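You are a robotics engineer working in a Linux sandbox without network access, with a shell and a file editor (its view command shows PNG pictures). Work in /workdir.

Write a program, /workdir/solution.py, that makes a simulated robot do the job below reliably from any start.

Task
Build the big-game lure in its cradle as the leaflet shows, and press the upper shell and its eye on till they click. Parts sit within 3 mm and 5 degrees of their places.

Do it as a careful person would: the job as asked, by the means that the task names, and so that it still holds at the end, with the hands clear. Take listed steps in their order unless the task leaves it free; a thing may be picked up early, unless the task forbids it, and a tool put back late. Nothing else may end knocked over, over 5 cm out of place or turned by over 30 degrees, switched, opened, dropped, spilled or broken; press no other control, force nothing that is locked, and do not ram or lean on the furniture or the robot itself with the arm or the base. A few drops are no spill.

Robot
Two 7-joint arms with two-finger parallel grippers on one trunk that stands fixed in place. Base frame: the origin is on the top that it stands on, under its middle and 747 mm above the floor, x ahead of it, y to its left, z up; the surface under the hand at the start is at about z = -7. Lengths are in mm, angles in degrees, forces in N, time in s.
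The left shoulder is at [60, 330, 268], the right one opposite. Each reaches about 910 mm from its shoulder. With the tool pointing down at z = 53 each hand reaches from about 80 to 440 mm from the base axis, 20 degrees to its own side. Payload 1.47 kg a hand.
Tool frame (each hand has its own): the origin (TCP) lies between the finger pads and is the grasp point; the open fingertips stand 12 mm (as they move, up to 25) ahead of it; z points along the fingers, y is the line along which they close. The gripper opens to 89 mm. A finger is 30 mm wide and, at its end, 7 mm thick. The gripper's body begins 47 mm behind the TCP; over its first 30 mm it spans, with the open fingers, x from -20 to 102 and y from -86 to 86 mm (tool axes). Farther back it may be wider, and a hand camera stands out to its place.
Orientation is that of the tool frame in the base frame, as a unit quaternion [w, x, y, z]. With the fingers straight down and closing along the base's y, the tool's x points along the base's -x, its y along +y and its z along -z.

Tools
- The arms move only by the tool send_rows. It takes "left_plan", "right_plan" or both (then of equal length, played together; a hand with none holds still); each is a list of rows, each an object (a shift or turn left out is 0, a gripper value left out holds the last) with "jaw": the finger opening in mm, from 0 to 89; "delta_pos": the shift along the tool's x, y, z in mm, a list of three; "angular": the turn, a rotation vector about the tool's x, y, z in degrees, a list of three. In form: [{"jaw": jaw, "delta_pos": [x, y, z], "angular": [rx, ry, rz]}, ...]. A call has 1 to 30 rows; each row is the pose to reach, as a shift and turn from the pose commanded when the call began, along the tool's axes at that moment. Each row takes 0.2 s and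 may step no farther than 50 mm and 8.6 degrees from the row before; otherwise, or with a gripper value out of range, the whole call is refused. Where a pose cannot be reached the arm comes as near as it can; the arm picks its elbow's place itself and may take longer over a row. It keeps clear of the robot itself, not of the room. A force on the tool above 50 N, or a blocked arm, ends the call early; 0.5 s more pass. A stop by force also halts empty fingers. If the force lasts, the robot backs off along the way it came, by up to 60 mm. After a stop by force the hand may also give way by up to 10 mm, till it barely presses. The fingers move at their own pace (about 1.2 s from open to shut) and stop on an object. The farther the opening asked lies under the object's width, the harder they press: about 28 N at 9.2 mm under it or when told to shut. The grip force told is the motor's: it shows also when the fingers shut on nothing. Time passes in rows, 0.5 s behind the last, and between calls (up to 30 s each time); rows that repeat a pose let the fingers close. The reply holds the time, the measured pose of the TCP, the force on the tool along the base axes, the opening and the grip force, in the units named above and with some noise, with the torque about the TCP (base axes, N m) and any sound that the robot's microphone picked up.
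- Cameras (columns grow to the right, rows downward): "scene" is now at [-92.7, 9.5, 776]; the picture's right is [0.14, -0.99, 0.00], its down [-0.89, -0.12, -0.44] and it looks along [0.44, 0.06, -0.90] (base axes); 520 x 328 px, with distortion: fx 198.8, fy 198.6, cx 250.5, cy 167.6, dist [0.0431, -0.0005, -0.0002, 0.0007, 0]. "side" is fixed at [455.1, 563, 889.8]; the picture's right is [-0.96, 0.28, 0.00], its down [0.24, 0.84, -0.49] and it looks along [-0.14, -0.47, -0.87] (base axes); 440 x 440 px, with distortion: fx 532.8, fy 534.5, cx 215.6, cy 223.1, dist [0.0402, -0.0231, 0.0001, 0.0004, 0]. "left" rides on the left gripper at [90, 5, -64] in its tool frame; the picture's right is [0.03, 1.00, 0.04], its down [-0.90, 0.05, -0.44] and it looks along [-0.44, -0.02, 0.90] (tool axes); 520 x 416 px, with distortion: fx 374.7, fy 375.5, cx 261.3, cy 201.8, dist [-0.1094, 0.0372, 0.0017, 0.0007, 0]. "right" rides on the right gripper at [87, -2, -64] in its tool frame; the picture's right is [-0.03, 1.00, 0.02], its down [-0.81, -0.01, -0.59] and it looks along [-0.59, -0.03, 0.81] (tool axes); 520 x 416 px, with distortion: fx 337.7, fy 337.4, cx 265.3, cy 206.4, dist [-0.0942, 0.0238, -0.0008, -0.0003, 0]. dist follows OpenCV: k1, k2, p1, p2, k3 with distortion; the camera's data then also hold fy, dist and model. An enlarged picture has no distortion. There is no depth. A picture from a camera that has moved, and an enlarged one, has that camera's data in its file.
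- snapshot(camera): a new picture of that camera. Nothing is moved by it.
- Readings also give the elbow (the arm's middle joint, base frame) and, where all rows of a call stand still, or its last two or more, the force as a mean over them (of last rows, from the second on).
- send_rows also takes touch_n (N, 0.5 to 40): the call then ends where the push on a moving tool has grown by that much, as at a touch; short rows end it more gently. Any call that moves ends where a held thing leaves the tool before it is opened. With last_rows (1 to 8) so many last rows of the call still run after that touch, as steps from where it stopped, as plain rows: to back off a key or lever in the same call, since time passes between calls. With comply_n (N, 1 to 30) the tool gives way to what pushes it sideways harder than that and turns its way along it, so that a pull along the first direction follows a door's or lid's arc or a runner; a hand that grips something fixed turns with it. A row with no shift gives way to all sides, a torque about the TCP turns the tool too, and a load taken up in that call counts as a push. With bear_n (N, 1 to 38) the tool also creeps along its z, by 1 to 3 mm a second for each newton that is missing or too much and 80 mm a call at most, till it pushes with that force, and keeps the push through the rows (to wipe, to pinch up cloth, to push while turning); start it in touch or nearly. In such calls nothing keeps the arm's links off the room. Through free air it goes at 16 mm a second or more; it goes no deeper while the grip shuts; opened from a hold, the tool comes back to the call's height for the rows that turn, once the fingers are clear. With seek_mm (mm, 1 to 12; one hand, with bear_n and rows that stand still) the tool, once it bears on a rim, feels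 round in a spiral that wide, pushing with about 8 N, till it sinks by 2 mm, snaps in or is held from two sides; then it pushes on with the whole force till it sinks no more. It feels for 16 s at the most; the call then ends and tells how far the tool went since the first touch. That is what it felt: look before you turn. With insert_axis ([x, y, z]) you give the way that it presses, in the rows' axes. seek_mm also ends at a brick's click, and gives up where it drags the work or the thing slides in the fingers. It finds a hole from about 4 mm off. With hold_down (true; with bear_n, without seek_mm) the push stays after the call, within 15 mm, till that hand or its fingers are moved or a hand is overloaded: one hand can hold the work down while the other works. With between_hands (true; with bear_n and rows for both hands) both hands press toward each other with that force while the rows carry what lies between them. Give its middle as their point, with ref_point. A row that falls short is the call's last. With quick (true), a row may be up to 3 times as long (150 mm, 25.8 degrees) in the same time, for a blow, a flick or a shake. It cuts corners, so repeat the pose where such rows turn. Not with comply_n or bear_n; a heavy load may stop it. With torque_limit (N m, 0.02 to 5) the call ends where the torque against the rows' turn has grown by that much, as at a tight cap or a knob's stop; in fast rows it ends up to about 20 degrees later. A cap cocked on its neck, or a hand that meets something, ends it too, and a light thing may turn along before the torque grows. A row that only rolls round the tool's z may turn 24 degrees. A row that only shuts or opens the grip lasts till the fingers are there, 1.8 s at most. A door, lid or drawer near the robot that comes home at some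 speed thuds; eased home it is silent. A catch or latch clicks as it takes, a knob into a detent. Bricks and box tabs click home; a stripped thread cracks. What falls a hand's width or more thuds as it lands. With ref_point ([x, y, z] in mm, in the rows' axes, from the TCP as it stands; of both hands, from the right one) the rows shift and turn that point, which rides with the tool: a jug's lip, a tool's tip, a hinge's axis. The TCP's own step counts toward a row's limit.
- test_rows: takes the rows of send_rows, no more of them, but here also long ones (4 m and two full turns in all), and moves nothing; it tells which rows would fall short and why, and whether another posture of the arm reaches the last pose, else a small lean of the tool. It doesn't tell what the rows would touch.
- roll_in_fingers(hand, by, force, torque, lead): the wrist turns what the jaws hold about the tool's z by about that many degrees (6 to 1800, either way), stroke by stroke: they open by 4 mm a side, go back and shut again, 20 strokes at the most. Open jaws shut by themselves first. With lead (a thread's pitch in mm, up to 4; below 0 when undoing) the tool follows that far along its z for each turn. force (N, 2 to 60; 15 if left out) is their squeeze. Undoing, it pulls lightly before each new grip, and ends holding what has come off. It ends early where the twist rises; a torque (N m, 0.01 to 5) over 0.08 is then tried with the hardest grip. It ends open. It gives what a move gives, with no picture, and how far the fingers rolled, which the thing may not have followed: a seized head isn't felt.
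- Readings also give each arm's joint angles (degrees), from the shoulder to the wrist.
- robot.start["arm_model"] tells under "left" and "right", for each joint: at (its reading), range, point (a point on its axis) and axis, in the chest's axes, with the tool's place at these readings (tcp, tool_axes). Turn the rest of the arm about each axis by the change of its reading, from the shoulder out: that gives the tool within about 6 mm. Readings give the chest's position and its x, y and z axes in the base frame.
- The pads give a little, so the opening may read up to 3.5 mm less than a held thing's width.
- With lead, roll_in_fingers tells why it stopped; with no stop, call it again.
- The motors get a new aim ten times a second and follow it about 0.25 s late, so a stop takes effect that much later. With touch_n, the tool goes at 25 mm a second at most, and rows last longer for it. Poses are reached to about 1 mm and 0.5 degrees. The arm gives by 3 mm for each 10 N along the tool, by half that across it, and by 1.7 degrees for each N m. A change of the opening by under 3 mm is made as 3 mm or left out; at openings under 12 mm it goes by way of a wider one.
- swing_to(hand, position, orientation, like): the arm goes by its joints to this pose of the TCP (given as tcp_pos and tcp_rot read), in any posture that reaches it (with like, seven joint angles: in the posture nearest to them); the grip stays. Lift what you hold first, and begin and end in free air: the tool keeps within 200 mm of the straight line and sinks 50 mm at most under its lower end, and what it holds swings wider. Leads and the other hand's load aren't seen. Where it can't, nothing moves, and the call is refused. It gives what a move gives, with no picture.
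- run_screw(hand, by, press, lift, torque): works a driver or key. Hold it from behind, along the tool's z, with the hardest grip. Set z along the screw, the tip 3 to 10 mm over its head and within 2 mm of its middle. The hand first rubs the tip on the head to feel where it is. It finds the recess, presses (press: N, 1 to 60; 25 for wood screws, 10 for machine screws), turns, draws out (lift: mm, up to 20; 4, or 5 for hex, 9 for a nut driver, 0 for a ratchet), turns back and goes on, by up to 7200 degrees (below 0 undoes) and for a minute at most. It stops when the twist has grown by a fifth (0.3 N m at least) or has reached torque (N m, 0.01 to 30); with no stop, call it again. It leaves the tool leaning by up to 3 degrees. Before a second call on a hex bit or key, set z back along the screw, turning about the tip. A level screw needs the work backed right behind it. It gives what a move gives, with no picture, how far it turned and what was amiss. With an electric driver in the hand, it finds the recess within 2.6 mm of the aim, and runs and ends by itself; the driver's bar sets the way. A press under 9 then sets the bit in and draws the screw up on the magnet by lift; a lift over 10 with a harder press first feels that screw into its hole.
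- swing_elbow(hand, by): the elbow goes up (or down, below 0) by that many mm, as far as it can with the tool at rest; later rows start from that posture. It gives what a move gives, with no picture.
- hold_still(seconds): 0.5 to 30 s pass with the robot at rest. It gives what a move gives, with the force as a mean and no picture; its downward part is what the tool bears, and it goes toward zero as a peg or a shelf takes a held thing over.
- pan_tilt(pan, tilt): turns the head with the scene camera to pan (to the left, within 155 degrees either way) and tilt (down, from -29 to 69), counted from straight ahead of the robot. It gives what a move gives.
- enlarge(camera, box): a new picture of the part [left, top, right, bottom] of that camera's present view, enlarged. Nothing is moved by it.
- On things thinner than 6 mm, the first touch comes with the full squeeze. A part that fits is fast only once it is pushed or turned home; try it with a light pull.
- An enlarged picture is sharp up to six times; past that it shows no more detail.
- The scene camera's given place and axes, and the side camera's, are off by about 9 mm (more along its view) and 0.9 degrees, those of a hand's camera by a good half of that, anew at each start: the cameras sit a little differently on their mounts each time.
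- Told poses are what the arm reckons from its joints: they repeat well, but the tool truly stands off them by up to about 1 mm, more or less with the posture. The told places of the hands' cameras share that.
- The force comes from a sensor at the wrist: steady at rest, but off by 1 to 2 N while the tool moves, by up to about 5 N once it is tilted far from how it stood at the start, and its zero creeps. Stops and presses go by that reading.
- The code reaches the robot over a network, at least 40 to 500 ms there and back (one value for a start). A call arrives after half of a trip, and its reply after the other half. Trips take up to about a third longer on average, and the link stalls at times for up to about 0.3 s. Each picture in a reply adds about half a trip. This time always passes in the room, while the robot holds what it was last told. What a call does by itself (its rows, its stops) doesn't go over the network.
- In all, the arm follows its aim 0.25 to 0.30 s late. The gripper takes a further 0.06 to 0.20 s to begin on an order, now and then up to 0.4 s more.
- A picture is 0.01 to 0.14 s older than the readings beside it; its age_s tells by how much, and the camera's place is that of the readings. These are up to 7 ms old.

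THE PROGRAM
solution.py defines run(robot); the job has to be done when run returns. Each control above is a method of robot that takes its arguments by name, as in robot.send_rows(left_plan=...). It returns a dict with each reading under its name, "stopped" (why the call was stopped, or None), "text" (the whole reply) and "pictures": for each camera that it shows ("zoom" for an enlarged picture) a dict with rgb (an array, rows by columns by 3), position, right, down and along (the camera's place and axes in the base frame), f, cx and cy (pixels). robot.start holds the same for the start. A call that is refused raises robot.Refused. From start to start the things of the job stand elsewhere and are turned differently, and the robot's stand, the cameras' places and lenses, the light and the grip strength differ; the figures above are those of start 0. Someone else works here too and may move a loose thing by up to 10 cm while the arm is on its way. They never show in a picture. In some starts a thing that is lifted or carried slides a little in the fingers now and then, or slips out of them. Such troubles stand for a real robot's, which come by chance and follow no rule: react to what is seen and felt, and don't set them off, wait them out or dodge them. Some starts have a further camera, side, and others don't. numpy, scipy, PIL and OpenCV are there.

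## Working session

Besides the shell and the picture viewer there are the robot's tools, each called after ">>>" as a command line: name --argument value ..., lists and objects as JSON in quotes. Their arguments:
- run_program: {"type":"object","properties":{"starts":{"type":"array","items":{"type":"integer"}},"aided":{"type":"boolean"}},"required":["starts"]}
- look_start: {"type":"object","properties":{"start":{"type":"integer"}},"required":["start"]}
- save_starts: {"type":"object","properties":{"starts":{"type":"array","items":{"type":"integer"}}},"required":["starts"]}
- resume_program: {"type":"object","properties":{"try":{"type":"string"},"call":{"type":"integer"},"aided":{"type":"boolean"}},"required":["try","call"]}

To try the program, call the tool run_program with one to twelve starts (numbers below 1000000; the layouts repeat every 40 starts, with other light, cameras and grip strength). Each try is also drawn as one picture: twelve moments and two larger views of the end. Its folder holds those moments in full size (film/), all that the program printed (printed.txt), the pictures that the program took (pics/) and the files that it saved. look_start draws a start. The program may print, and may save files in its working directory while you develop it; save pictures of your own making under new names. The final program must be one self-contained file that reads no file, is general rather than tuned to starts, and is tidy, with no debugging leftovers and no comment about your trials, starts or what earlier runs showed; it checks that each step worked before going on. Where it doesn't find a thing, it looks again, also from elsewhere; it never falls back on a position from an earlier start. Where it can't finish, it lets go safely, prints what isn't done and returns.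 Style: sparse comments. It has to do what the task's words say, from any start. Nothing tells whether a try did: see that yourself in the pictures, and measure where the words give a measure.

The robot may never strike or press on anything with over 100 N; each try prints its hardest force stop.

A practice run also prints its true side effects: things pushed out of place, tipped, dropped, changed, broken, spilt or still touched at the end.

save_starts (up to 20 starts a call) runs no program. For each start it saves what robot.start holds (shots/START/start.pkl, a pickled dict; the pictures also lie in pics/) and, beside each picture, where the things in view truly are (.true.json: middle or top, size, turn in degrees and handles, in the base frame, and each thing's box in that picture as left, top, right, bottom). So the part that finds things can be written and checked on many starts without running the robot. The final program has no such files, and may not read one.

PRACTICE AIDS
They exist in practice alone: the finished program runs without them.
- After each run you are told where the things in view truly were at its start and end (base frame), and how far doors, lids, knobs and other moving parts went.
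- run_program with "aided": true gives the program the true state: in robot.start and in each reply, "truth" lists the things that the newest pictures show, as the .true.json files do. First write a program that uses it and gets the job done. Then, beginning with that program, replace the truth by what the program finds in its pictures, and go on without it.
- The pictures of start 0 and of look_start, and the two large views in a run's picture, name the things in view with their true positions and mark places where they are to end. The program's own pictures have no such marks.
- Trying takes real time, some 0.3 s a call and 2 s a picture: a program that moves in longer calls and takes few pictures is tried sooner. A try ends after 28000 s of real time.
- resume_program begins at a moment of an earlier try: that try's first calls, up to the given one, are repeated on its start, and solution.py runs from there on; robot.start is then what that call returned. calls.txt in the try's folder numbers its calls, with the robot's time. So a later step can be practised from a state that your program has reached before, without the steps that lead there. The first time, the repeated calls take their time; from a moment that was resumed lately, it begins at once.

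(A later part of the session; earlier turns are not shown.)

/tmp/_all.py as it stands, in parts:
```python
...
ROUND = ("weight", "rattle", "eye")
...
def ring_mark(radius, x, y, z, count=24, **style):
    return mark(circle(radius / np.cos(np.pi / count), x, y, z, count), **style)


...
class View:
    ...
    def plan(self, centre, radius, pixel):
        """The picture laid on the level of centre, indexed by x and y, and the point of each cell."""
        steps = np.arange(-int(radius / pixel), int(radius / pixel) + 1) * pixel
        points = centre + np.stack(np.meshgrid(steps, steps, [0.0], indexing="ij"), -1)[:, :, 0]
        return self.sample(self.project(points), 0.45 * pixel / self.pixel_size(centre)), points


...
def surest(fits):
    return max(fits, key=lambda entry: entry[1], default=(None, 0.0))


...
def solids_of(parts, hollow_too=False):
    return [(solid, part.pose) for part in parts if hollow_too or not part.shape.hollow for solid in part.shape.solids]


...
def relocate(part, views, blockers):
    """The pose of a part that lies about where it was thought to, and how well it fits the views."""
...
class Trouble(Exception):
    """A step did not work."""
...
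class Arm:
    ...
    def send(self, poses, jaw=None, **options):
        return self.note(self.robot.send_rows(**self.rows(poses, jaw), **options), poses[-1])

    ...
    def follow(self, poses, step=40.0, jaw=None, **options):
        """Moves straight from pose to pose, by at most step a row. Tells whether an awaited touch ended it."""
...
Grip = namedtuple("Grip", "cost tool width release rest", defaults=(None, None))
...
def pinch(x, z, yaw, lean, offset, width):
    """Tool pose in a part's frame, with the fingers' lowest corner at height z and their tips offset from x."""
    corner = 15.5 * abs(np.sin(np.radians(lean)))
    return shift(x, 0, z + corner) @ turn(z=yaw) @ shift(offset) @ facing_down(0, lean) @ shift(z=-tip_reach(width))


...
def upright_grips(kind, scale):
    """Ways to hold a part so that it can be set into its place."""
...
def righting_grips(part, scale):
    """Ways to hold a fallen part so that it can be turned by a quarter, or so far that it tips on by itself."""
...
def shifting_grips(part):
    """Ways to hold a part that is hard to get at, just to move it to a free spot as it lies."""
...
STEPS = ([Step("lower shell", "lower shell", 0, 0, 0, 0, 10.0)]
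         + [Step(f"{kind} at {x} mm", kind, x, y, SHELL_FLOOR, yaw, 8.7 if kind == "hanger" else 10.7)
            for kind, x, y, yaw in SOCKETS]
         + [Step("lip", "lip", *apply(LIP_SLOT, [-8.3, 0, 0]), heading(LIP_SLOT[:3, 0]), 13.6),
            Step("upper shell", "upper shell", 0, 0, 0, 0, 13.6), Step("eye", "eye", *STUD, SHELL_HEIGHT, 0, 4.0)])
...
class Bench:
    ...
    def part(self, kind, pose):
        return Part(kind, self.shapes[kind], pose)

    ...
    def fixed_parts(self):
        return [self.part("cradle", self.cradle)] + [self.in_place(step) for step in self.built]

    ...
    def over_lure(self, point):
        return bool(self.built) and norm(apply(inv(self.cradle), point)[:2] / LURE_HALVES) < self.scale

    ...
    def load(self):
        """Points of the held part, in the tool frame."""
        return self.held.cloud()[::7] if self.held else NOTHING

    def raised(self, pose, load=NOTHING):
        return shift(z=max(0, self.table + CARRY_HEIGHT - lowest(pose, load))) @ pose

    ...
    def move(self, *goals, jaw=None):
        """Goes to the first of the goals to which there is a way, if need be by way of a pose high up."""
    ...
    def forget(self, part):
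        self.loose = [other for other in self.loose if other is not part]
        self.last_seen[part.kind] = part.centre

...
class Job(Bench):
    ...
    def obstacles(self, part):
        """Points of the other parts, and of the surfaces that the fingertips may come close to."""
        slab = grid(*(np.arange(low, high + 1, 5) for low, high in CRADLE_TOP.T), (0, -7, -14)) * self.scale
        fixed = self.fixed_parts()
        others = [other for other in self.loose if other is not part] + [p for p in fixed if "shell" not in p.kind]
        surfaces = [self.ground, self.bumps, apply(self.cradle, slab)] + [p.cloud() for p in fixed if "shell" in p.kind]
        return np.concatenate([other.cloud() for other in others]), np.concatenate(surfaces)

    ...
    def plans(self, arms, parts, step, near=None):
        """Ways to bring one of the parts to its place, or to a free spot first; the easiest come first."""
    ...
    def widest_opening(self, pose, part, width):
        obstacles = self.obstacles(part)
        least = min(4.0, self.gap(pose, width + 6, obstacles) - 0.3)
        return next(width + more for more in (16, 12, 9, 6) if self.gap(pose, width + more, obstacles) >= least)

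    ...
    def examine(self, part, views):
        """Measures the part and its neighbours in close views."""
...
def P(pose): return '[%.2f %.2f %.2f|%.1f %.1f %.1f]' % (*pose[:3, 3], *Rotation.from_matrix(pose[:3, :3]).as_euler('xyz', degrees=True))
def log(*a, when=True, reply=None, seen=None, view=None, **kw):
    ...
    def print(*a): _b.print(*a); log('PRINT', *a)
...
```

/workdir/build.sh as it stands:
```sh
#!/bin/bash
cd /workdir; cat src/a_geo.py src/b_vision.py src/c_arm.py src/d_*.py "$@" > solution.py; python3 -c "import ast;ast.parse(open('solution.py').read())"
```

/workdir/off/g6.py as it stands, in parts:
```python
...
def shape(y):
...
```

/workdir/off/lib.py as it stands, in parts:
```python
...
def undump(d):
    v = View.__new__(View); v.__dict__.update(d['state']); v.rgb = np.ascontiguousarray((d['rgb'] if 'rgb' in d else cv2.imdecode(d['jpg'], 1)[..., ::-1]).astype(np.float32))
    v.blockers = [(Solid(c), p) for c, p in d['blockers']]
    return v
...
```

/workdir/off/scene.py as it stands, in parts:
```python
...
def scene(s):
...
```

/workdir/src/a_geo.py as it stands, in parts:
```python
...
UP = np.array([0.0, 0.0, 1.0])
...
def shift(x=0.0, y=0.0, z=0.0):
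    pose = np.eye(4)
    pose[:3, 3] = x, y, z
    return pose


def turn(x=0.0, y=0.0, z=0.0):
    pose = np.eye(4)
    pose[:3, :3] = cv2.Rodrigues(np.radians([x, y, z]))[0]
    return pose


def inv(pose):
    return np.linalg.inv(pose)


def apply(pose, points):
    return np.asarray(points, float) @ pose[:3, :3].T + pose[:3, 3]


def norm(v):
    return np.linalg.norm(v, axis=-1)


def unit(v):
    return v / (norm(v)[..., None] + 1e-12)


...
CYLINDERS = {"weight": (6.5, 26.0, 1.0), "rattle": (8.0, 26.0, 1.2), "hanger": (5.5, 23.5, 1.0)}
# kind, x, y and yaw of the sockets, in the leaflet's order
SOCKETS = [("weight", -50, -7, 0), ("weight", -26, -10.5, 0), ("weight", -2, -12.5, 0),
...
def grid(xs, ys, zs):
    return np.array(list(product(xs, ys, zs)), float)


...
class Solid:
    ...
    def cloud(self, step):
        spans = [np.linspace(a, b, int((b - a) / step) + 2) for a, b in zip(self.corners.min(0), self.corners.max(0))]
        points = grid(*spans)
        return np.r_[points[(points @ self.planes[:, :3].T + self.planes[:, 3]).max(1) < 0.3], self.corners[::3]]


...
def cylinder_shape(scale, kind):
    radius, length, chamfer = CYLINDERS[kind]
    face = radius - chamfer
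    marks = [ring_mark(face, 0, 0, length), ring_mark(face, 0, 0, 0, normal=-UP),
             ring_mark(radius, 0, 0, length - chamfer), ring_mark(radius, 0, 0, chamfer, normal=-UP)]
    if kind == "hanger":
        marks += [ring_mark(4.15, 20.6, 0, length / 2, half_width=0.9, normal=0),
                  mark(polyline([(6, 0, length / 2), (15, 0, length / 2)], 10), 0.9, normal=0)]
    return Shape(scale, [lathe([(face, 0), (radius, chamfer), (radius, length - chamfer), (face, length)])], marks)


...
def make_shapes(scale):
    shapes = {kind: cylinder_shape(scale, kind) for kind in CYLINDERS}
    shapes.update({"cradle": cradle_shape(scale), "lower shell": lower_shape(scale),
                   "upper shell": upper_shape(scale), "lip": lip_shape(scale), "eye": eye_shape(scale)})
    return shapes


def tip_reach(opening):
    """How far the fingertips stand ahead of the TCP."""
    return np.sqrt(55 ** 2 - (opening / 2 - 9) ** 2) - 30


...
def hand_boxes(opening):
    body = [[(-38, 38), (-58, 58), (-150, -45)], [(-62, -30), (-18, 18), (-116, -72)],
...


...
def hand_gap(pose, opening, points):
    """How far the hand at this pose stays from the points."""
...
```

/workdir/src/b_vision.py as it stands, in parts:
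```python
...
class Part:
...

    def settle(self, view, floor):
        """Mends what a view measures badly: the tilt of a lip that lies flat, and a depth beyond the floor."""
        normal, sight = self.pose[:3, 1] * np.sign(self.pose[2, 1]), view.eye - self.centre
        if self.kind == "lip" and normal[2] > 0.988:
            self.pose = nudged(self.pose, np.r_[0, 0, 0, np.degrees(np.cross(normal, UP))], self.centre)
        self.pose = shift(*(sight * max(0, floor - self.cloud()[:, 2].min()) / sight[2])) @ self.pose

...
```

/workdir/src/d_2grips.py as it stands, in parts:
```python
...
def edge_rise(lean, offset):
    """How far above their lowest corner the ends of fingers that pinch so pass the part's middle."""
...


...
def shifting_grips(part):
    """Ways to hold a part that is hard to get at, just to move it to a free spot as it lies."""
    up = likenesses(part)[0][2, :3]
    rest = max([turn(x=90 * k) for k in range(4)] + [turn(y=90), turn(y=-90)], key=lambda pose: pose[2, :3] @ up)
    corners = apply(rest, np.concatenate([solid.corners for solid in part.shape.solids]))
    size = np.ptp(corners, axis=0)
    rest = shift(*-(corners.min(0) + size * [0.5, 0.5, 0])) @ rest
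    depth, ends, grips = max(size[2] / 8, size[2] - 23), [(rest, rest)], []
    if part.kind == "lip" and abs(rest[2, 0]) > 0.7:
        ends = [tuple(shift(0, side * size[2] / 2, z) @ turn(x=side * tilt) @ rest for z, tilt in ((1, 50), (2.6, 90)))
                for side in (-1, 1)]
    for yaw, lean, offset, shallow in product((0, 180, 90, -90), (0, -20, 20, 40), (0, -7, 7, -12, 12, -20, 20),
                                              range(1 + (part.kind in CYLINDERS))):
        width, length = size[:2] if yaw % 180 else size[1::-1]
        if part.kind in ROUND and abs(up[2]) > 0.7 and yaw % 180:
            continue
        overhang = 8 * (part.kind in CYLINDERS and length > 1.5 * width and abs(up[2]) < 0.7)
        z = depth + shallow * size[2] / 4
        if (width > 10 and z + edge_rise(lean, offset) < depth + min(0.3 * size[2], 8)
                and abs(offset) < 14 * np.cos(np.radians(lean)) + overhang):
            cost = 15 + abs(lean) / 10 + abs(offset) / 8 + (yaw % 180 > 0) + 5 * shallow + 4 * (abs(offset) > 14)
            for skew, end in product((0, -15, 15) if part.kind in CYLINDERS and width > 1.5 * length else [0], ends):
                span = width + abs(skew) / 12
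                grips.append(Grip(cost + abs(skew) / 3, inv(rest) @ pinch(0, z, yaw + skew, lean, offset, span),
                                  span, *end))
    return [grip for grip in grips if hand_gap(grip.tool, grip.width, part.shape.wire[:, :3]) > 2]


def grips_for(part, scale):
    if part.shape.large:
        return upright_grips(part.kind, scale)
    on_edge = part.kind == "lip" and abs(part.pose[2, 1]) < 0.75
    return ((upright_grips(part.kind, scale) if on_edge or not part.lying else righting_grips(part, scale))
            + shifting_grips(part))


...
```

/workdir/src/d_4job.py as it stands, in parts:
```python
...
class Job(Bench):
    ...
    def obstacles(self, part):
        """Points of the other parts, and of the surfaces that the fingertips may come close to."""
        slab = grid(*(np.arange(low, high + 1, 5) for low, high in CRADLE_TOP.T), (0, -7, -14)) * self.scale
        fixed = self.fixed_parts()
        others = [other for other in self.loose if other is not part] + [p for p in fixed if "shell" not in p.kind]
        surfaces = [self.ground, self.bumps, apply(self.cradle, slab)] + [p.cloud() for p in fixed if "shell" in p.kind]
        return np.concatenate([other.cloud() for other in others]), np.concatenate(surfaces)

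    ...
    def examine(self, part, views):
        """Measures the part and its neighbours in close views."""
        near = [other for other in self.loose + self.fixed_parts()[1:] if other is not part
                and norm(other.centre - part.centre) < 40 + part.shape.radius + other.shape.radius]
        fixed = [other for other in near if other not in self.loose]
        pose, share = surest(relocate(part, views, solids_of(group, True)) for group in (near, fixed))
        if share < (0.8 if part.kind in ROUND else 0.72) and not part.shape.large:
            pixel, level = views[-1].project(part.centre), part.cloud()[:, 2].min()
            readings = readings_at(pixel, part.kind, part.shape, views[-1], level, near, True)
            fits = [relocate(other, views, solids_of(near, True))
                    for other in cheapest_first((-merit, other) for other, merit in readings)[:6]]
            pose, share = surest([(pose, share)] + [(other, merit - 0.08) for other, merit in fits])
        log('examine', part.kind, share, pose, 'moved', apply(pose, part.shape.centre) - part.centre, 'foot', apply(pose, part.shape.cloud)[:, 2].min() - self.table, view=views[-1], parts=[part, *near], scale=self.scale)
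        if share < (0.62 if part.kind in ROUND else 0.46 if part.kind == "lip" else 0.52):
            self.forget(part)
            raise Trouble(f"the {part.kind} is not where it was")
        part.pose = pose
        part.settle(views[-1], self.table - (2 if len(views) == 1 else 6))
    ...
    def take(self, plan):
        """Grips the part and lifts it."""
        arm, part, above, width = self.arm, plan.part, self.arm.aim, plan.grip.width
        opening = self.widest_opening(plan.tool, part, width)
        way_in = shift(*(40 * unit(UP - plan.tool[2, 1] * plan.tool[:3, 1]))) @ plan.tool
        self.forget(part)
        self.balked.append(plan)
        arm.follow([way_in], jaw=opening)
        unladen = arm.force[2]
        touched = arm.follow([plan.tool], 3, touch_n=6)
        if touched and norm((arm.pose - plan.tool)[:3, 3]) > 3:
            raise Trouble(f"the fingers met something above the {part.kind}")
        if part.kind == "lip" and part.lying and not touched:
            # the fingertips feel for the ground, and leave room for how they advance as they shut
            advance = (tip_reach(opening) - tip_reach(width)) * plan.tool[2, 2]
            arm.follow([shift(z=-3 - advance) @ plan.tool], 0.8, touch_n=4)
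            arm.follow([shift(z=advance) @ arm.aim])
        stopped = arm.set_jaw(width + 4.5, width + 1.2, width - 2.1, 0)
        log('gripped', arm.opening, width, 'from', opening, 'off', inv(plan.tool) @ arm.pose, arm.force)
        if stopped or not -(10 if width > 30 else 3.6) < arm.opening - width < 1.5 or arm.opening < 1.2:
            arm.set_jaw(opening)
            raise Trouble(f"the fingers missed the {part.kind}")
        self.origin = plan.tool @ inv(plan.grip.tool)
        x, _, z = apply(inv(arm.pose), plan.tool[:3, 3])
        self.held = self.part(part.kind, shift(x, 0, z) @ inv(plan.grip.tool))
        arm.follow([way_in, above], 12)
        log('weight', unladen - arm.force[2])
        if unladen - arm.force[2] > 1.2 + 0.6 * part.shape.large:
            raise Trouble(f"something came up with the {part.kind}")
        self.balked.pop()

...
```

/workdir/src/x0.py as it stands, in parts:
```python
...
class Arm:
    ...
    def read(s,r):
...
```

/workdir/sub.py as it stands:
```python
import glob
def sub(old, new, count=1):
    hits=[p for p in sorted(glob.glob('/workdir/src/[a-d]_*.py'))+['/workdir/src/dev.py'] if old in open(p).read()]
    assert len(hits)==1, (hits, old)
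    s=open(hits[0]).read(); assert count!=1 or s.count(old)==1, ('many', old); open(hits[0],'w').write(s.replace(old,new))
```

View /workdir/v/show_b.png

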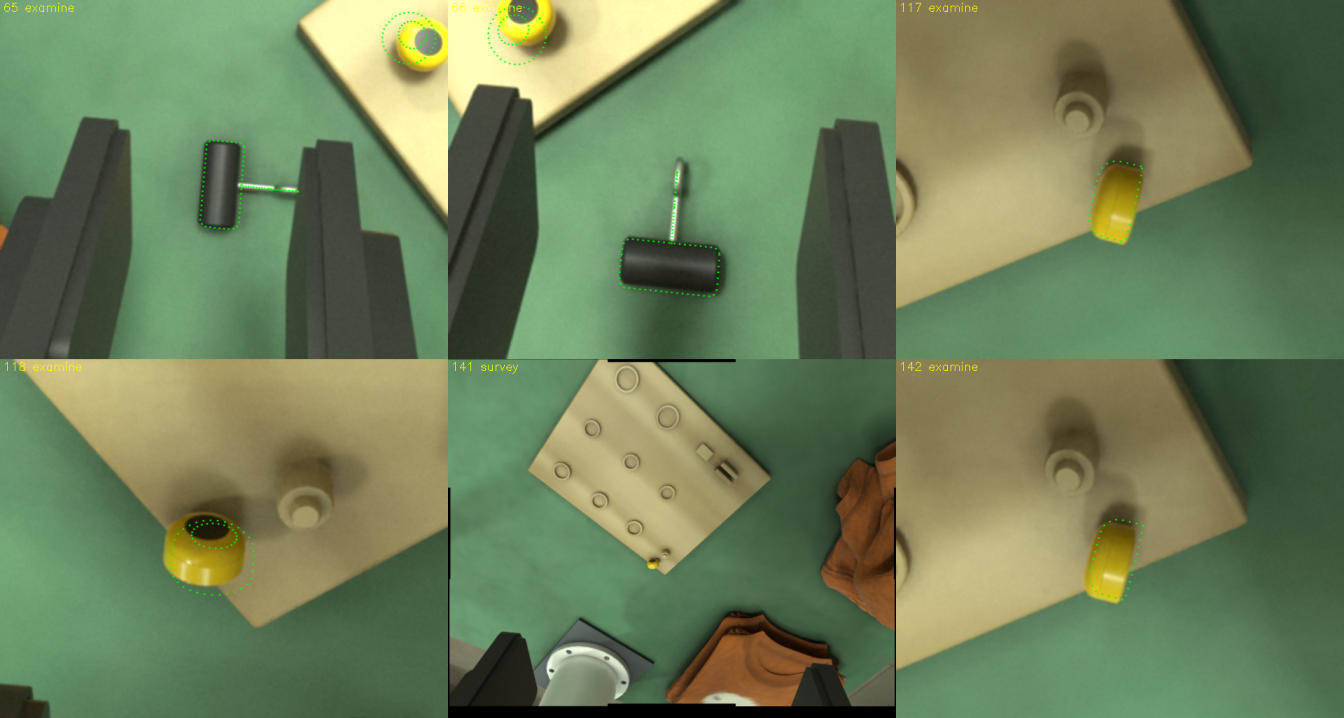

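```bash
cd /workdir && for f in runs/033_*/log.txt; do awk '/ plan /{k=$3} $2=="weight"{print k, $3}' $f; done | awk '{n[$1]++; s[$1]+=$2; q[$1]+=$2*$2; if($2>m[$1])m[$1]=$2} END{for(k in n) printf "%s n=%d mean %.2f sd %.2f max %.1f\n",k,n[k],s[k]/n[k],sqrt(q[k]/n[k]-(s[k]/n[k])^2),m[k]}'; cp -r src bak/src_033; PYTHONPATH=. python3 - <<'E'
from sub import sub
sub('''        opening = self.widest_opening(plan.tool, part, width)
        way_in = shift(*(40 * unit(UP - plan.tool[2, 1] * plan.tool[:3, 1]))) @ plan.tool
        self.forget(part)
        self.balked.append(plan)
        arm.follow([way_in], jaw=opening)
        unladen = arm.force[2]
        touched = arm.follow([plan.tool], 3, touch_n=6)
        if touched and norm((arm.pose - plan.tool)[:3, 3]) > 3:
            raise Trouble(f"the fingers met something above the {part.kind}")
''', '''        widest, unladen = self.widest_opening(plan.tool, part, width), arm.force[2]
        way_in = shift(*(40 * unit(UP - plan.tool[2, 1] * plan.tool[:3, 1]))) @ plan.tool
        self.forget(part)
        self.balked.append(plan)
        for opening, aside in ((widest, shift()), (width + 4.5, shift(y=1)), (width + 4.5, shift(y=-1))):
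            arm.follow([way_in @ aside], jaw=opening)
            touched = arm.follow([plan.tool @ aside], 3, touch_n=6)
            log('  down', opening, touched, inv(plan.tool) @ arm.pose, when=touched)
            if not touched or norm((arm.pose - plan.tool @ aside)[:3, 3]) < 3:
                break
        else:
            raise Trouble(f"the fingers met something above the {part.kind}")
''')
sub('''        pose, share = surest(relocate(part, views, solids_of(group, True)) for group in (near, fixed))
''', '''        outside = not self.over_lure(part.centre)
        pose, share = surest(relocate(part, views, solids_of(group, outside)) for group in (near, fixed))
''')
sub("fits = [relocate(other, views, solids_of(near, True))", "fits = [relocate(other, views, solids_of(near, outside))")
sub('''        surfaces = [self.ground, self.bumps, apply(self.cradle, slab)] + [p.cloud() for p in fixed if "shell" in p.kind]
''', '''        inside = part.lying and self.over_lure(part.centre)
        surfaces = [self.ground, self.bumps, apply(self.cradle, slab)]
        surfaces += [p.walls() if inside and p.shape.hollow else p.cloud() for p in fixed if "shell" in p.kind]
''')
sub('''    def settle(self, view, floor):''', '''    def walls(self):
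        """Points on the rim, sockets and ribs of a hollow part."""
        marks = self.shape.marks
        across = np.cross(marks[:, 3:6], UP) * marks[:, 9:10]
        return apply(self.pose, np.concatenate([marks[:, :3] + side * across - depth * UP
                                                for side in (-1, 1) for depth in (0, 3, 6, 9)]))

    def settle(self, view, floor):''')
sub('''def grips_for(part, scale):''', '''def ring_grips(scale):
    """Ways to hold a fallen hanger by its ring, just to move it to a free spot."""
    radius, length, _ = np.multiply(CYLINDERS["hanger"], scale)
    rest, width = shift(0, length / 2, radius) @ turn(x=90), 1.8 * scale
    return [Grip(18 + abs(lean) / 20, inv(rest) @ pinch(20.6 * scale, 1, 0, lean, offset, width) @ turn(z=roll),
                 width, rest, rest)
            for (lean, offset), roll in product(((0, 4), (0, 10), (20, 5), (40, 5), (55, 4), (70, 2)), (0, 180))]


def grips_for(part, scale):''')
sub('''    return ((upright_grips(part.kind, scale) if on_edge or not part.lying else righting_grips(part, scale))
            + shifting_grips(part))''', '''    if on_edge or not part.lying:
        return upright_grips(part.kind, scale) + shifting_grips(part)
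    return righting_grips(part, scale) + shifting_grips(part) + ring_grips(scale) * (part.kind == "hanger")''')
E
cat > off/t_ringgrip.py <<'E'
exec(open('/workdir/off/lib.py').read())
sh = make_shapes(1.0)['hanger']
for g in ring_grips(1.0):
    t = g.rest @ g.tool
    ring = apply(inv(g.tool), sh.wire[:24, :3]); inside = ((np.abs(ring[:, 0]) < 15) & (ring[:, 2] < tip_reach(g.width))).mean()
    print(g.cost, P(t), 'z', t[:3, 2], 'body gap %.1f' % hand_gap(g.tool, g.width, sh.solids[0].cloud(1)), 'ring in pads %.2f' % inside, 'low %.1f' % apply(t, np.concatenate([grid(*b) for b in hand_boxes(g.width)]))[:, 2].min())
E
python3 off/t_ringgrip.py; sed -n 75,78p src/a_geo.py; sed -n 1,40p off/t_32.py | cut -c1-220
```

```text
rattle n=36 mean 0.19 sd 0.20 max 0.6
lip n=19 mean 0.16 sd 0.18 max 0.4
weight n=41 mean 0.49 sd 0.20 max 0.9
lower n=8 mean 0.64 sd 0.35 max 1.1
hanger n=42 mean 0.12 sd 0.20 max 0.6
upper n=7 mean 0.47 sd 0.32 max 0.9
eye n=28 mean 0.05 sd 0.34 max 0.7
18.0 [24.60 0.00 25.40|180.0 0.0 0.0] z [ 0. -0. -1.] body gap 3.6 ring in pads 1.00 low 1.0
18.0 [24.60 0.00 25.40|-180.0 0.0 -180.0] z [ 0. -0. -1.] body gap 3.6 ring in pads 1.00 low 1.0
18.0 [30.60 0.00 25.40|180.0 0.0 0.0] z [ 0. -0. -1.] body gap 9.6 ring in pads 1.00 low 1.0
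18.0 [30.60 0.00 25.40|-180.0 0.0 -180.0] z [ 0. -0. -1.] body gap 9.6 ring in pads 1.00 low 1.0
19.0 [17.25 0.00 29.23|180.0 -20.0 0.0] z [ 0.34 -0.   -0.94] body gap 3.3 ring in pads 0.58 low 1.0
19.0 [17.25 0.00 29.23|-180.0 20.0 -180.0] z [ 0.34 -0.   -0.94] body gap 3.3 ring in pads 0.58 low 1.0
20.0 [9.92 0.00 29.65|180.0 -40.0 0.0] z [ 0.64 -0.   -0.77] body gap 2.3 ring in pads 0.42 low 1.0
20.0 [9.92 0.00 29.65|-180.0 40.0 -180.0] z [ 0.64 -0.   -0.77] body gap 2.3 ring in pads 0.42 low -0.7
20.75 [4.61 0.00 27.69|180.0 -55.0 0.0] z [ 0.82 -0.   -0.57] body gap -0.0 ring in pads 0.38 low 1.0
20.75 [4.61 0.00 27.69|-180.0 55.0 -180.0] z [ 0.82 -0.   -0.57] body gap -0.0 ring in pads 0.38 low -33.6
21.5 [-0.33 0.00 23.91|180.0 -70.0 0.0] z [ 0.94 -0.   -0.34] body gap -3.0 ring in pads 0.38 low -9.7
21.5 [-0.33 0.00 23.91|-180.0 70.0 -180.0] z [ 0.94 -0.   -0.34] body gap -3.0 ring in pads 0.38 low -64.1
def facing_down(yaw, lean=0.0):
    """Tool orientation with the camera on the side of yaw; a positive lean raises the camera."""
    return turn(z=yaw) @ turn(x=180) @ turn(y=lean)

exec(open('/workdir/off/scene.py').read())
D = load('021_start11'); sh = make_shapes(D[33]['scale'])['weight']
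for a, b in ((26, 27), (33, 34)):
    t = time.time(); pose, share = relocate(Part('weight', sh, D[b]['parts'][0][1]), [undump(D[a]), undump(D[b])], []); print(share, apply(pose, sh.centre), time.time() - t)
D = load('021_start5'); sh = make_shapes(D[41]['scale'])['rattle']; j = scene(5); vs = [undump(D[41]), undump(D[42])]
for v in vs: v.blockers.append(j.slab())
pose, share = relocate(Part('rattle', sh, D[42]['parts'][0][1]), vs, []); print(share, apply(pose, sh.centre))
for run, s, i in (('021_start32', 32, 29), ('021_start34', 34, 23)):
    D = load(run); j = scene(s); d = D[i]; v = undump(d); j.built = STEPS[:3]; j.arm = j.right
    print('table', j.table, d['table']); v.blockers.append(j.slab())
    dz = d['table'] - j.table; j.table += dz; j.cradle = d['parts'][0][1]; j.lure = d['parts'][1][1]; j.ground[:, 2] += dz
    t = time.time(); f = find_fittings({k: j.shapes[k] for k in ('weight','rattle','hanger','lip','eye')}, v, j.table, j.level_at, j.fixed_parts(), ['weight'])
    print([(p.kind, p.centre.round(), round(m, 2)) for p, m in f.items()], time.time() - t)
    j.loose = list(f); ws = [p for p in f if p.kind == 'weight']
    t = time.time()
    for pl in islice(j.plans(j.arms, ws, STEPS[3]), 3): print(pl.cost, P(pl.part.pose), P(pl.tool), P(pl.grip.tool), time.time() - t)
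```

```bash
cd /workdir && PYTHONPATH=. python3 - <<'E'
from sub import sub
import re
s = open('src/d_2grips.py').read()
old = s[s.index('def ring_grips'):s.index('def grips_for')]
sub(old, '''def ring_grips(part, scale):
    """Ways to hold a fallen hanger by its ring, just to move it to a free spot."""
    radius, length, _ = np.multiply(CYLINDERS["hanger"], scale)
    rest, width, grips = shift(0, length / 2, radius) @ turn(x=90), 1.8 * scale, []
    for slope, yaw, offset in product((0, 25, 50, 80), (0, 180), (-4, 4, -11, 11)):
        release = rest @ turn(z=slope)
        x, _, z = apply(release, [HANGER_RING * scale, 0, 0])
        grips.append(Grip(18 + slope / 40, inv(release) @ pinch(x, z - 4, yaw, 0, offset, width), width, release, rest))
    return [grip for grip in grips if hand_gap(grip.tool, width, part.shape.solids[0].cloud(2)) > 2]


''')
sub('''    return righting_grips(part, scale) + shifting_grips(part) + ring_grips(scale) * (part.kind == "hanger")''',
    '''    by_ring = ring_grips(part, scale) if part.kind == "hanger" else []
    return righting_grips(part, scale) + shifting_grips(part) + by_ring''')
sub("ring_mark(4.15, 20.6, 0,", "ring_mark(4.15, HANGER_RING, 0,")
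sub("# kind, x, y and yaw of the sockets", "HANGER_RING = 20.6\n# kind, x, y and yaw of the sockets")
sub("if unladen - arm.force[2] > 1.2 + 0.6 * part.shape.large:", 'if unladen - arm.force[2] > (1.8 if part.shape.large or part.kind == "weight" else 1.1):')
# shallower end-to-end grips
s = open('src/d_2grips.py').read()
old = s[s.index('    for yaw, lean, offset, shallow in product'):s.index('            for skew, end in')]
print(old)
E
python3 off/t_ringgrip.py 2>&1 | tail -1; cat off/scene.py
```

```text
    for yaw, lean, offset, shallow in product((0, 180, 90, -90), (0, -20, 20, 40), (0, -7, 7, -12, 12, -20, 20),
                                              range(1 + (part.kind in CYLINDERS))):
        width, length = size[:2] if yaw % 180 else size[1::-1]
        if part.kind in ROUND and abs(up[2]) > 0.7 and yaw % 180:
            continue
        overhang = 8 * (part.kind in CYLINDERS and length > 1.5 * width and abs(up[2]) < 0.7)
        z = depth + shallow * size[2] / 4
        if (width > 10 and z + edge_rise(lean, offset) < depth + min(0.3 * size[2], 8)
                and abs(offset) < 14 * np.cos(np.radians(lean)) + overhang):
            cost = 15 + abs(lean) / 10 + abs(offset) / 8 + (yaw % 180 > 0) + 5 * shallow + 4 * (abs(offset) > 14)

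TypeError: ring_grips() missing 1 required positional argument: 'scale'
exec(open('/workdir/off/lib.py').read())
NAMES = {'brass weight': 'weight', 'lure rattle': 'rattle', 'hook hanger': 'hanger', 'diving lip': 'lip', 'lure eye': 'eye', 'lower lure shell': 'lower shell', 'upper lure shell': 'upper shell'}
class R: Refused = KeyError
def scene(s):
    r = R(); r.start = pickle.load(open(f'shots/{s}/start.pkl', 'rb')); j = Job(r); TT = truth(s)['things']
    c = [t for t in TT if 'cradle' in t['name']][0]; j.scale = c['size'][0] / 270; j.shapes = make_shapes(j.scale); j.table = c['foot_top_z'][0]
    j.cradle = shift(*c['centre'][:2], j.table + 20 * j.scale) @ turn(z=c['yaw']) @ shift(0, 8.6 * j.scale); j.lure = j.cradle @ shift(z=17 * j.scale)
    j.room = Room(View([r.start['pictures']['scene']]), j.table)
    for t in TT:
        if 'leaflet' in t['name']: j.room.leaflet = shift(*t['centre'][:2], j.table) @ turn(z=t['yaw'] + 90) @ shift(-96)
        if 'board' in t['name']: j.ground = np.r_[j.ground, apply(shift(*t['centre'][:2], j.table + 9) @ turn(z=t['yaw']), grid(np.arange(-t['size'][0] / 2, t['size'][0] / 2, 3), np.arange(-t['size'][1] / 2, t['size'][1] / 2, 3), [0]))]
        if t['name'] in NAMES:
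            k = NAMES[t['name']]; sh = j.shapes[k]; rest = turn(z=t['yaw']) @ (turn(x=90) if t['tilt'] > 60 else np.eye(4))
            p = j.part(k, shift(*t['centre']) @ rest @ shift(*-(sh.cloud.min(0) + sh.cloud.max(0)) / 2))
            p.pose[2, 3] += (j.table + 9 if 'shell' in k else t['foot_top_z'][0]) - p.cloud()[:, 2].min(); j.loose.append(p)
    return j
```

```bash
cd /workdir && PYTHONPATH=. python3 - <<'E'
from sub import sub
s = open('src/d_2grips.py').read()
old = s[s.index('    for yaw, lean, offset, shallow in product'):s.index('                and abs(offset) < 14 * np.cos(np.radians(lean)) + overhang')]
sub(old, '''    rolls = part.kind in CYLINDERS and bool(abs(up[2]) < 0.7)
    for yaw, lean, offset, shallow in product((0, 180, 90, -90), (0, -20, 20, 40, 58), (0, -7, 7, -12, 12, -20, 20),
                                              range(1 + (part.kind in CYLINDERS) + rolls)):
        width, length = size[:2] if yaw % 180 else size[1::-1]
        if part.kind in ROUND and abs(up[2]) > 0.7 and yaw % 180:
            continue
        overhang, highest = 8 * (rolls and length > width), 0.6 if rolls and width > length else 0.3
        z = depth + shallow * size[2] / 4
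        if (width > 10 and z + edge_rise(lean, offset) < depth + min(highest * size[2], 8)
''')
E
cat > off/t_inside2.py <<'E'
exec(open('/workdir/off/scene.py').read())
import os
for run, s, n, kind, pairs in (('033_start295', 15, 3, 'weight', [(11,), (35,), (11, 35)]), ('033_start281', 1, 8, 'hanger', [(95, 96), (99, 100), (121, 122), (151,)])):
    D = load(run); j = scene(s); j.built = STEPS[:n]; j.arm = j.right; j.loose = []
    for pair in pairs:
        d = D[pair[-1]]; sv = [x for x in D[:pair[-1]] if x['tag'] == 'survey'][-1]
        j.scale = d['scale']; j.shapes = make_shapes(j.scale); j.ground[:, 2] += sv['table'] - j.table; j.table = sv['table']; j.cradle = sv['parts'][0][1]; j.lure = sv['parts'][1][1]
        vs = [undump(D[i]) for i in pair]; part = j.part(kind, d['parts'][0][1]); j.loose = [part]
        _LOG = sys.stdout
        try: j.examine(part, vs)
        except Trouble as e: print(e); continue
        print(pair, 'in lure', P(inv(j.lure) @ part.pose), apply(inv(j.lure), part.centre), 'share %.2f' % relocate(part, vs, solids_of(j.fixed_parts()[1:]))[1])
        t = time.time()
        for pl in islice(j.plans(j.arms, [part], STEPS[n]), 2): print('   ', round(pl.cost), pl.arm.side, round(pl.grip.width, 1), P(inv(j.lure) @ pl.tool), 'gaps', [round(hand_gap(pl.tool, pl.grip.width + 4.5, o), 1) for o in j.obstacles(part)], '%.0fs' % (time.time() - t))
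E
python3 off/t_inside2.py 2>&1 | cut -c1-200
```

```text
(11,) in lure [-0.56 17.04 -8.27|-91.3 -53.8 142.3] [-9.24  6.23 -8.46] share 0.94
    74 right 13.9 [-0.96 16.54 15.16|180.0 29.2 51.2] gaps [np.float64(2.9), np.float64(-3.2)] 28s
    77 right 13.9 [0.09 17.85 15.03|-180.0 -37.2 -128.8] gaps [np.float64(4.7), np.float64(-3.2)] 28s
(35,) in lure [-18.35 -1.97 -7.94|89.6 -47.4 141.8] [-9.71  8.88 -7.86] share 0.82
    52 right 13.9 [-7.29 11.93 19.51|-180.0 -39.7 -128.5] gaps [np.float64(1.2), np.float64(-1.1)] 10s
    52 right 13.9 [-7.29 11.93 19.51|-180.0 -39.7 -128.5] gaps [np.float64(1.2), np.float64(-1.1)] 10s
(11, 35) in lure [-18.31 -2.40 -8.87|89.1 -47.3 142.2] [-9.7   8.46 -8.73] share 0.76
    86 right 13.9 [-12.39 5.07 18.58|180.0 -40.6 51.6] gaps [np.float64(2.3), np.float64(-1.2)] 10s
    86 right 13.9 [-12.39 5.07 18.58|180.0 -40.6 51.6] gaps [np.float64(2.3), np.float64(-1.2)] 10s
(95, 96) in lure [-1.81 5.06 -8.21|-90.7 -42.3 53.5] [-11.19  12.14  -8.33] share 0.56
    82 left 1.8 [-5.66 20.04 28.03|-179.3 42.3 -126.5] gaps [np.float64(-1.1), np.float64(-0.2)] 9s
    86 left 1.8 [-5.66 20.04 28.03|179.3 -42.3 53.5] gaps [np.float64(-1.1), np.float64(-0.2)] 9s
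the hanger is not where it was
the hanger is not where it was
(151,) in lure [-20.52 19.50 -8.68|90.2 -44.3 53.4] [-11.07  12.52  -8.71] share 0.66
    84 left 1.8 [-6.00 19.20 27.96|179.8 44.3 -126.6] gaps [np.float64(-1.3), np.float64(-0.0)] 9s
    87 left 1.8 [-0.44 26.72 28.65|-179.8 35.7 53.7] gaps [np.float64(-1.5), np.float64(0.3)] 9s
```

```bash
cd /workdir && PYTHONPATH=. python3 - <<'E'
from sub import sub
sub('''        outside = not self.over_lure(part.centre)
        pose, share = surest(relocate(part, views, solids_of(group, outside)) for group in (near, fixed))
''', '''        blockers = solids_of(near, not self.over_lure(part.centre))
        pose, share = surest(relocate(part, views, solids) for solids in (blockers, solids_of(fixed, True)))
''')
sub('''            fits = [relocate(other, views, solids_of(near, outside))
''', '''            fits = [relocate(other, views, blockers)
''')
sub("(0, 180), (-4, 4, -11, 11)):", "(0, 180), (-4, 4, -11, 11, -15, 15)):")
sub('''        grips.append(Grip(18 + slope / 40, inv(release) @ pinch(x, z - 4, yaw, 0, offset, width), width, release, rest))
''', '''        tool = inv(release) @ pinch(x, z - 4, yaw, 0, offset, width)
        grips.append(Grip(18 + slope / 40 + abs(offset) / 8, tool, width, release, rest))
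''')
E
python3 off/t_inside2.py 2>&1 | cut -c1-200 | sed 's/np.float64//g'
cat > src/x3.py <<'E'

_take, _done = Job.take, set()
def take(self, plan):
    _take(self, plan)
    kind = plan.part.kind; step = next(step for step in STEPS if step not in self.built)
    if plan.grip.rest is not None or 'shell' in kind or step.name in _done or STEPS.index(step) in (1, 4): return
    _done.add(step.name)
    arm = self.arm; rng = np.random.default_rng(int(abs(arm.pose[0, 3]) * 100))
    above = self.raised(plan.goal @ inv(self.held.pose), self.load()); f = max(0, rng.uniform(-20, 40))
    way = unit((arm.pose - above)[:3, 3] * [1, 1, 0])
    with suppress(Trouble): self.move(shift(*(way * f + rng.normal(0, 1.5, 3))) @ above, above)
    self.held = None
    arm.send([arm.aim] * 4, arm.opening + 20)
    self.last_seen[kind] = arm.pose[:3, 3]
    raise Trouble('DROP %s %.0f' % (kind, f))
Job.take = take
E
./build.sh src/x3.py src/dev.py
```

```text
(11,) in lure [-0.56 17.04 -8.27|-91.3 -53.8 142.3] [-9.24  6.23 -8.46] share 0.94
    74 right 13.9 [-0.96 16.54 15.16|180.0 29.2 51.2] gaps [(2.9), (-3.2)] 22s
    77 right 13.9 [0.09 17.85 15.03|-180.0 -37.2 -128.8] gaps [(4.7), (-3.2)] 22s
(35,) in lure [-18.35 -1.97 -7.94|89.6 -47.4 141.8] [-9.71  8.88 -7.86] share 0.82
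    52 right 13.9 [-7.29 11.93 19.51|-180.0 -39.7 -128.5] gaps [(1.2), (-1.1)] 8s
    52 right 13.9 [-7.29 11.93 19.51|-180.0 -39.7 -128.5] gaps [(1.2), (-1.1)] 8s
(11, 35) in lure [-18.31 -2.40 -8.87|89.1 -47.3 142.2] [-9.7   8.46 -8.73] share 0.76
    86 right 13.9 [-12.39 5.07 18.58|180.0 -40.6 51.6] gaps [(2.3), (-1.2)] 9s
    86 right 13.9 [-12.39 5.07 18.58|180.0 -40.6 51.6] gaps [(2.3), (-1.2)] 9s
(95, 96) in lure [-2.61 6.30 -6.93|-92.8 -48.3 49.9] [-11.31  14.19  -7.31] share 0.49
    36 left 1.8 [-6.65 21.28 32.83|-177.2 48.3 -130.1] gaps [(2.3), (1.0)] 8s
    37 left 1.8 [0.72 29.40 32.75|-178.0 23.4 -131.4] gaps [(1.9), (3.4)] 8s
(99, 100) in lure [-1.52 5.10 -9.30|-89.2 -43.2 52.5] [-10.91  12.16  -9.18] share 0.60
    46 left 1.8 [3.74 31.00 28.65|-178.9 56.8 54.0] gaps [(0.2), (1.9)] 6s
    49 left 1.8 [3.74 31.00 28.65|178.9 -56.8 -126.0] gaps [(0.2), (1.9)] 8s
(121, 122) in lure [-13.70 21.47 -17.69|43.1 -59.9 74.1] [ -8.01  12.13 -13.39] share 0.64
    35 left 1.8 [-11.78 28.85 27.92|155.2 29.2 18.7] gaps [(3.8), (-1.0)] 5s
    35 left 1.8 [-11.78 28.85 27.92|-155.2 -29.2 -161.3] gaps [(3.8), (-1.0)] 5s
(151,) in lure [-20.52 19.50 -8.68|90.2 -44.3 53.4] [-11.07  12.52  -8.71] share 0.66
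    41 left 1.8 [2.79 31.08 29.55|-179.7 55.7 53.8] gaps [(1.0), (2.5)] 7s
    42 left 1.8 [-4.29 21.50 30.75|179.8 44.3 -126.6] gaps [(0.6), (1.8)] 7s
```

```bash
cd /workdir && ./build.sh src/x3.py src/dev.py && ls runs | tail -3
```

```text
033_start288
033_start295
033_start302
```

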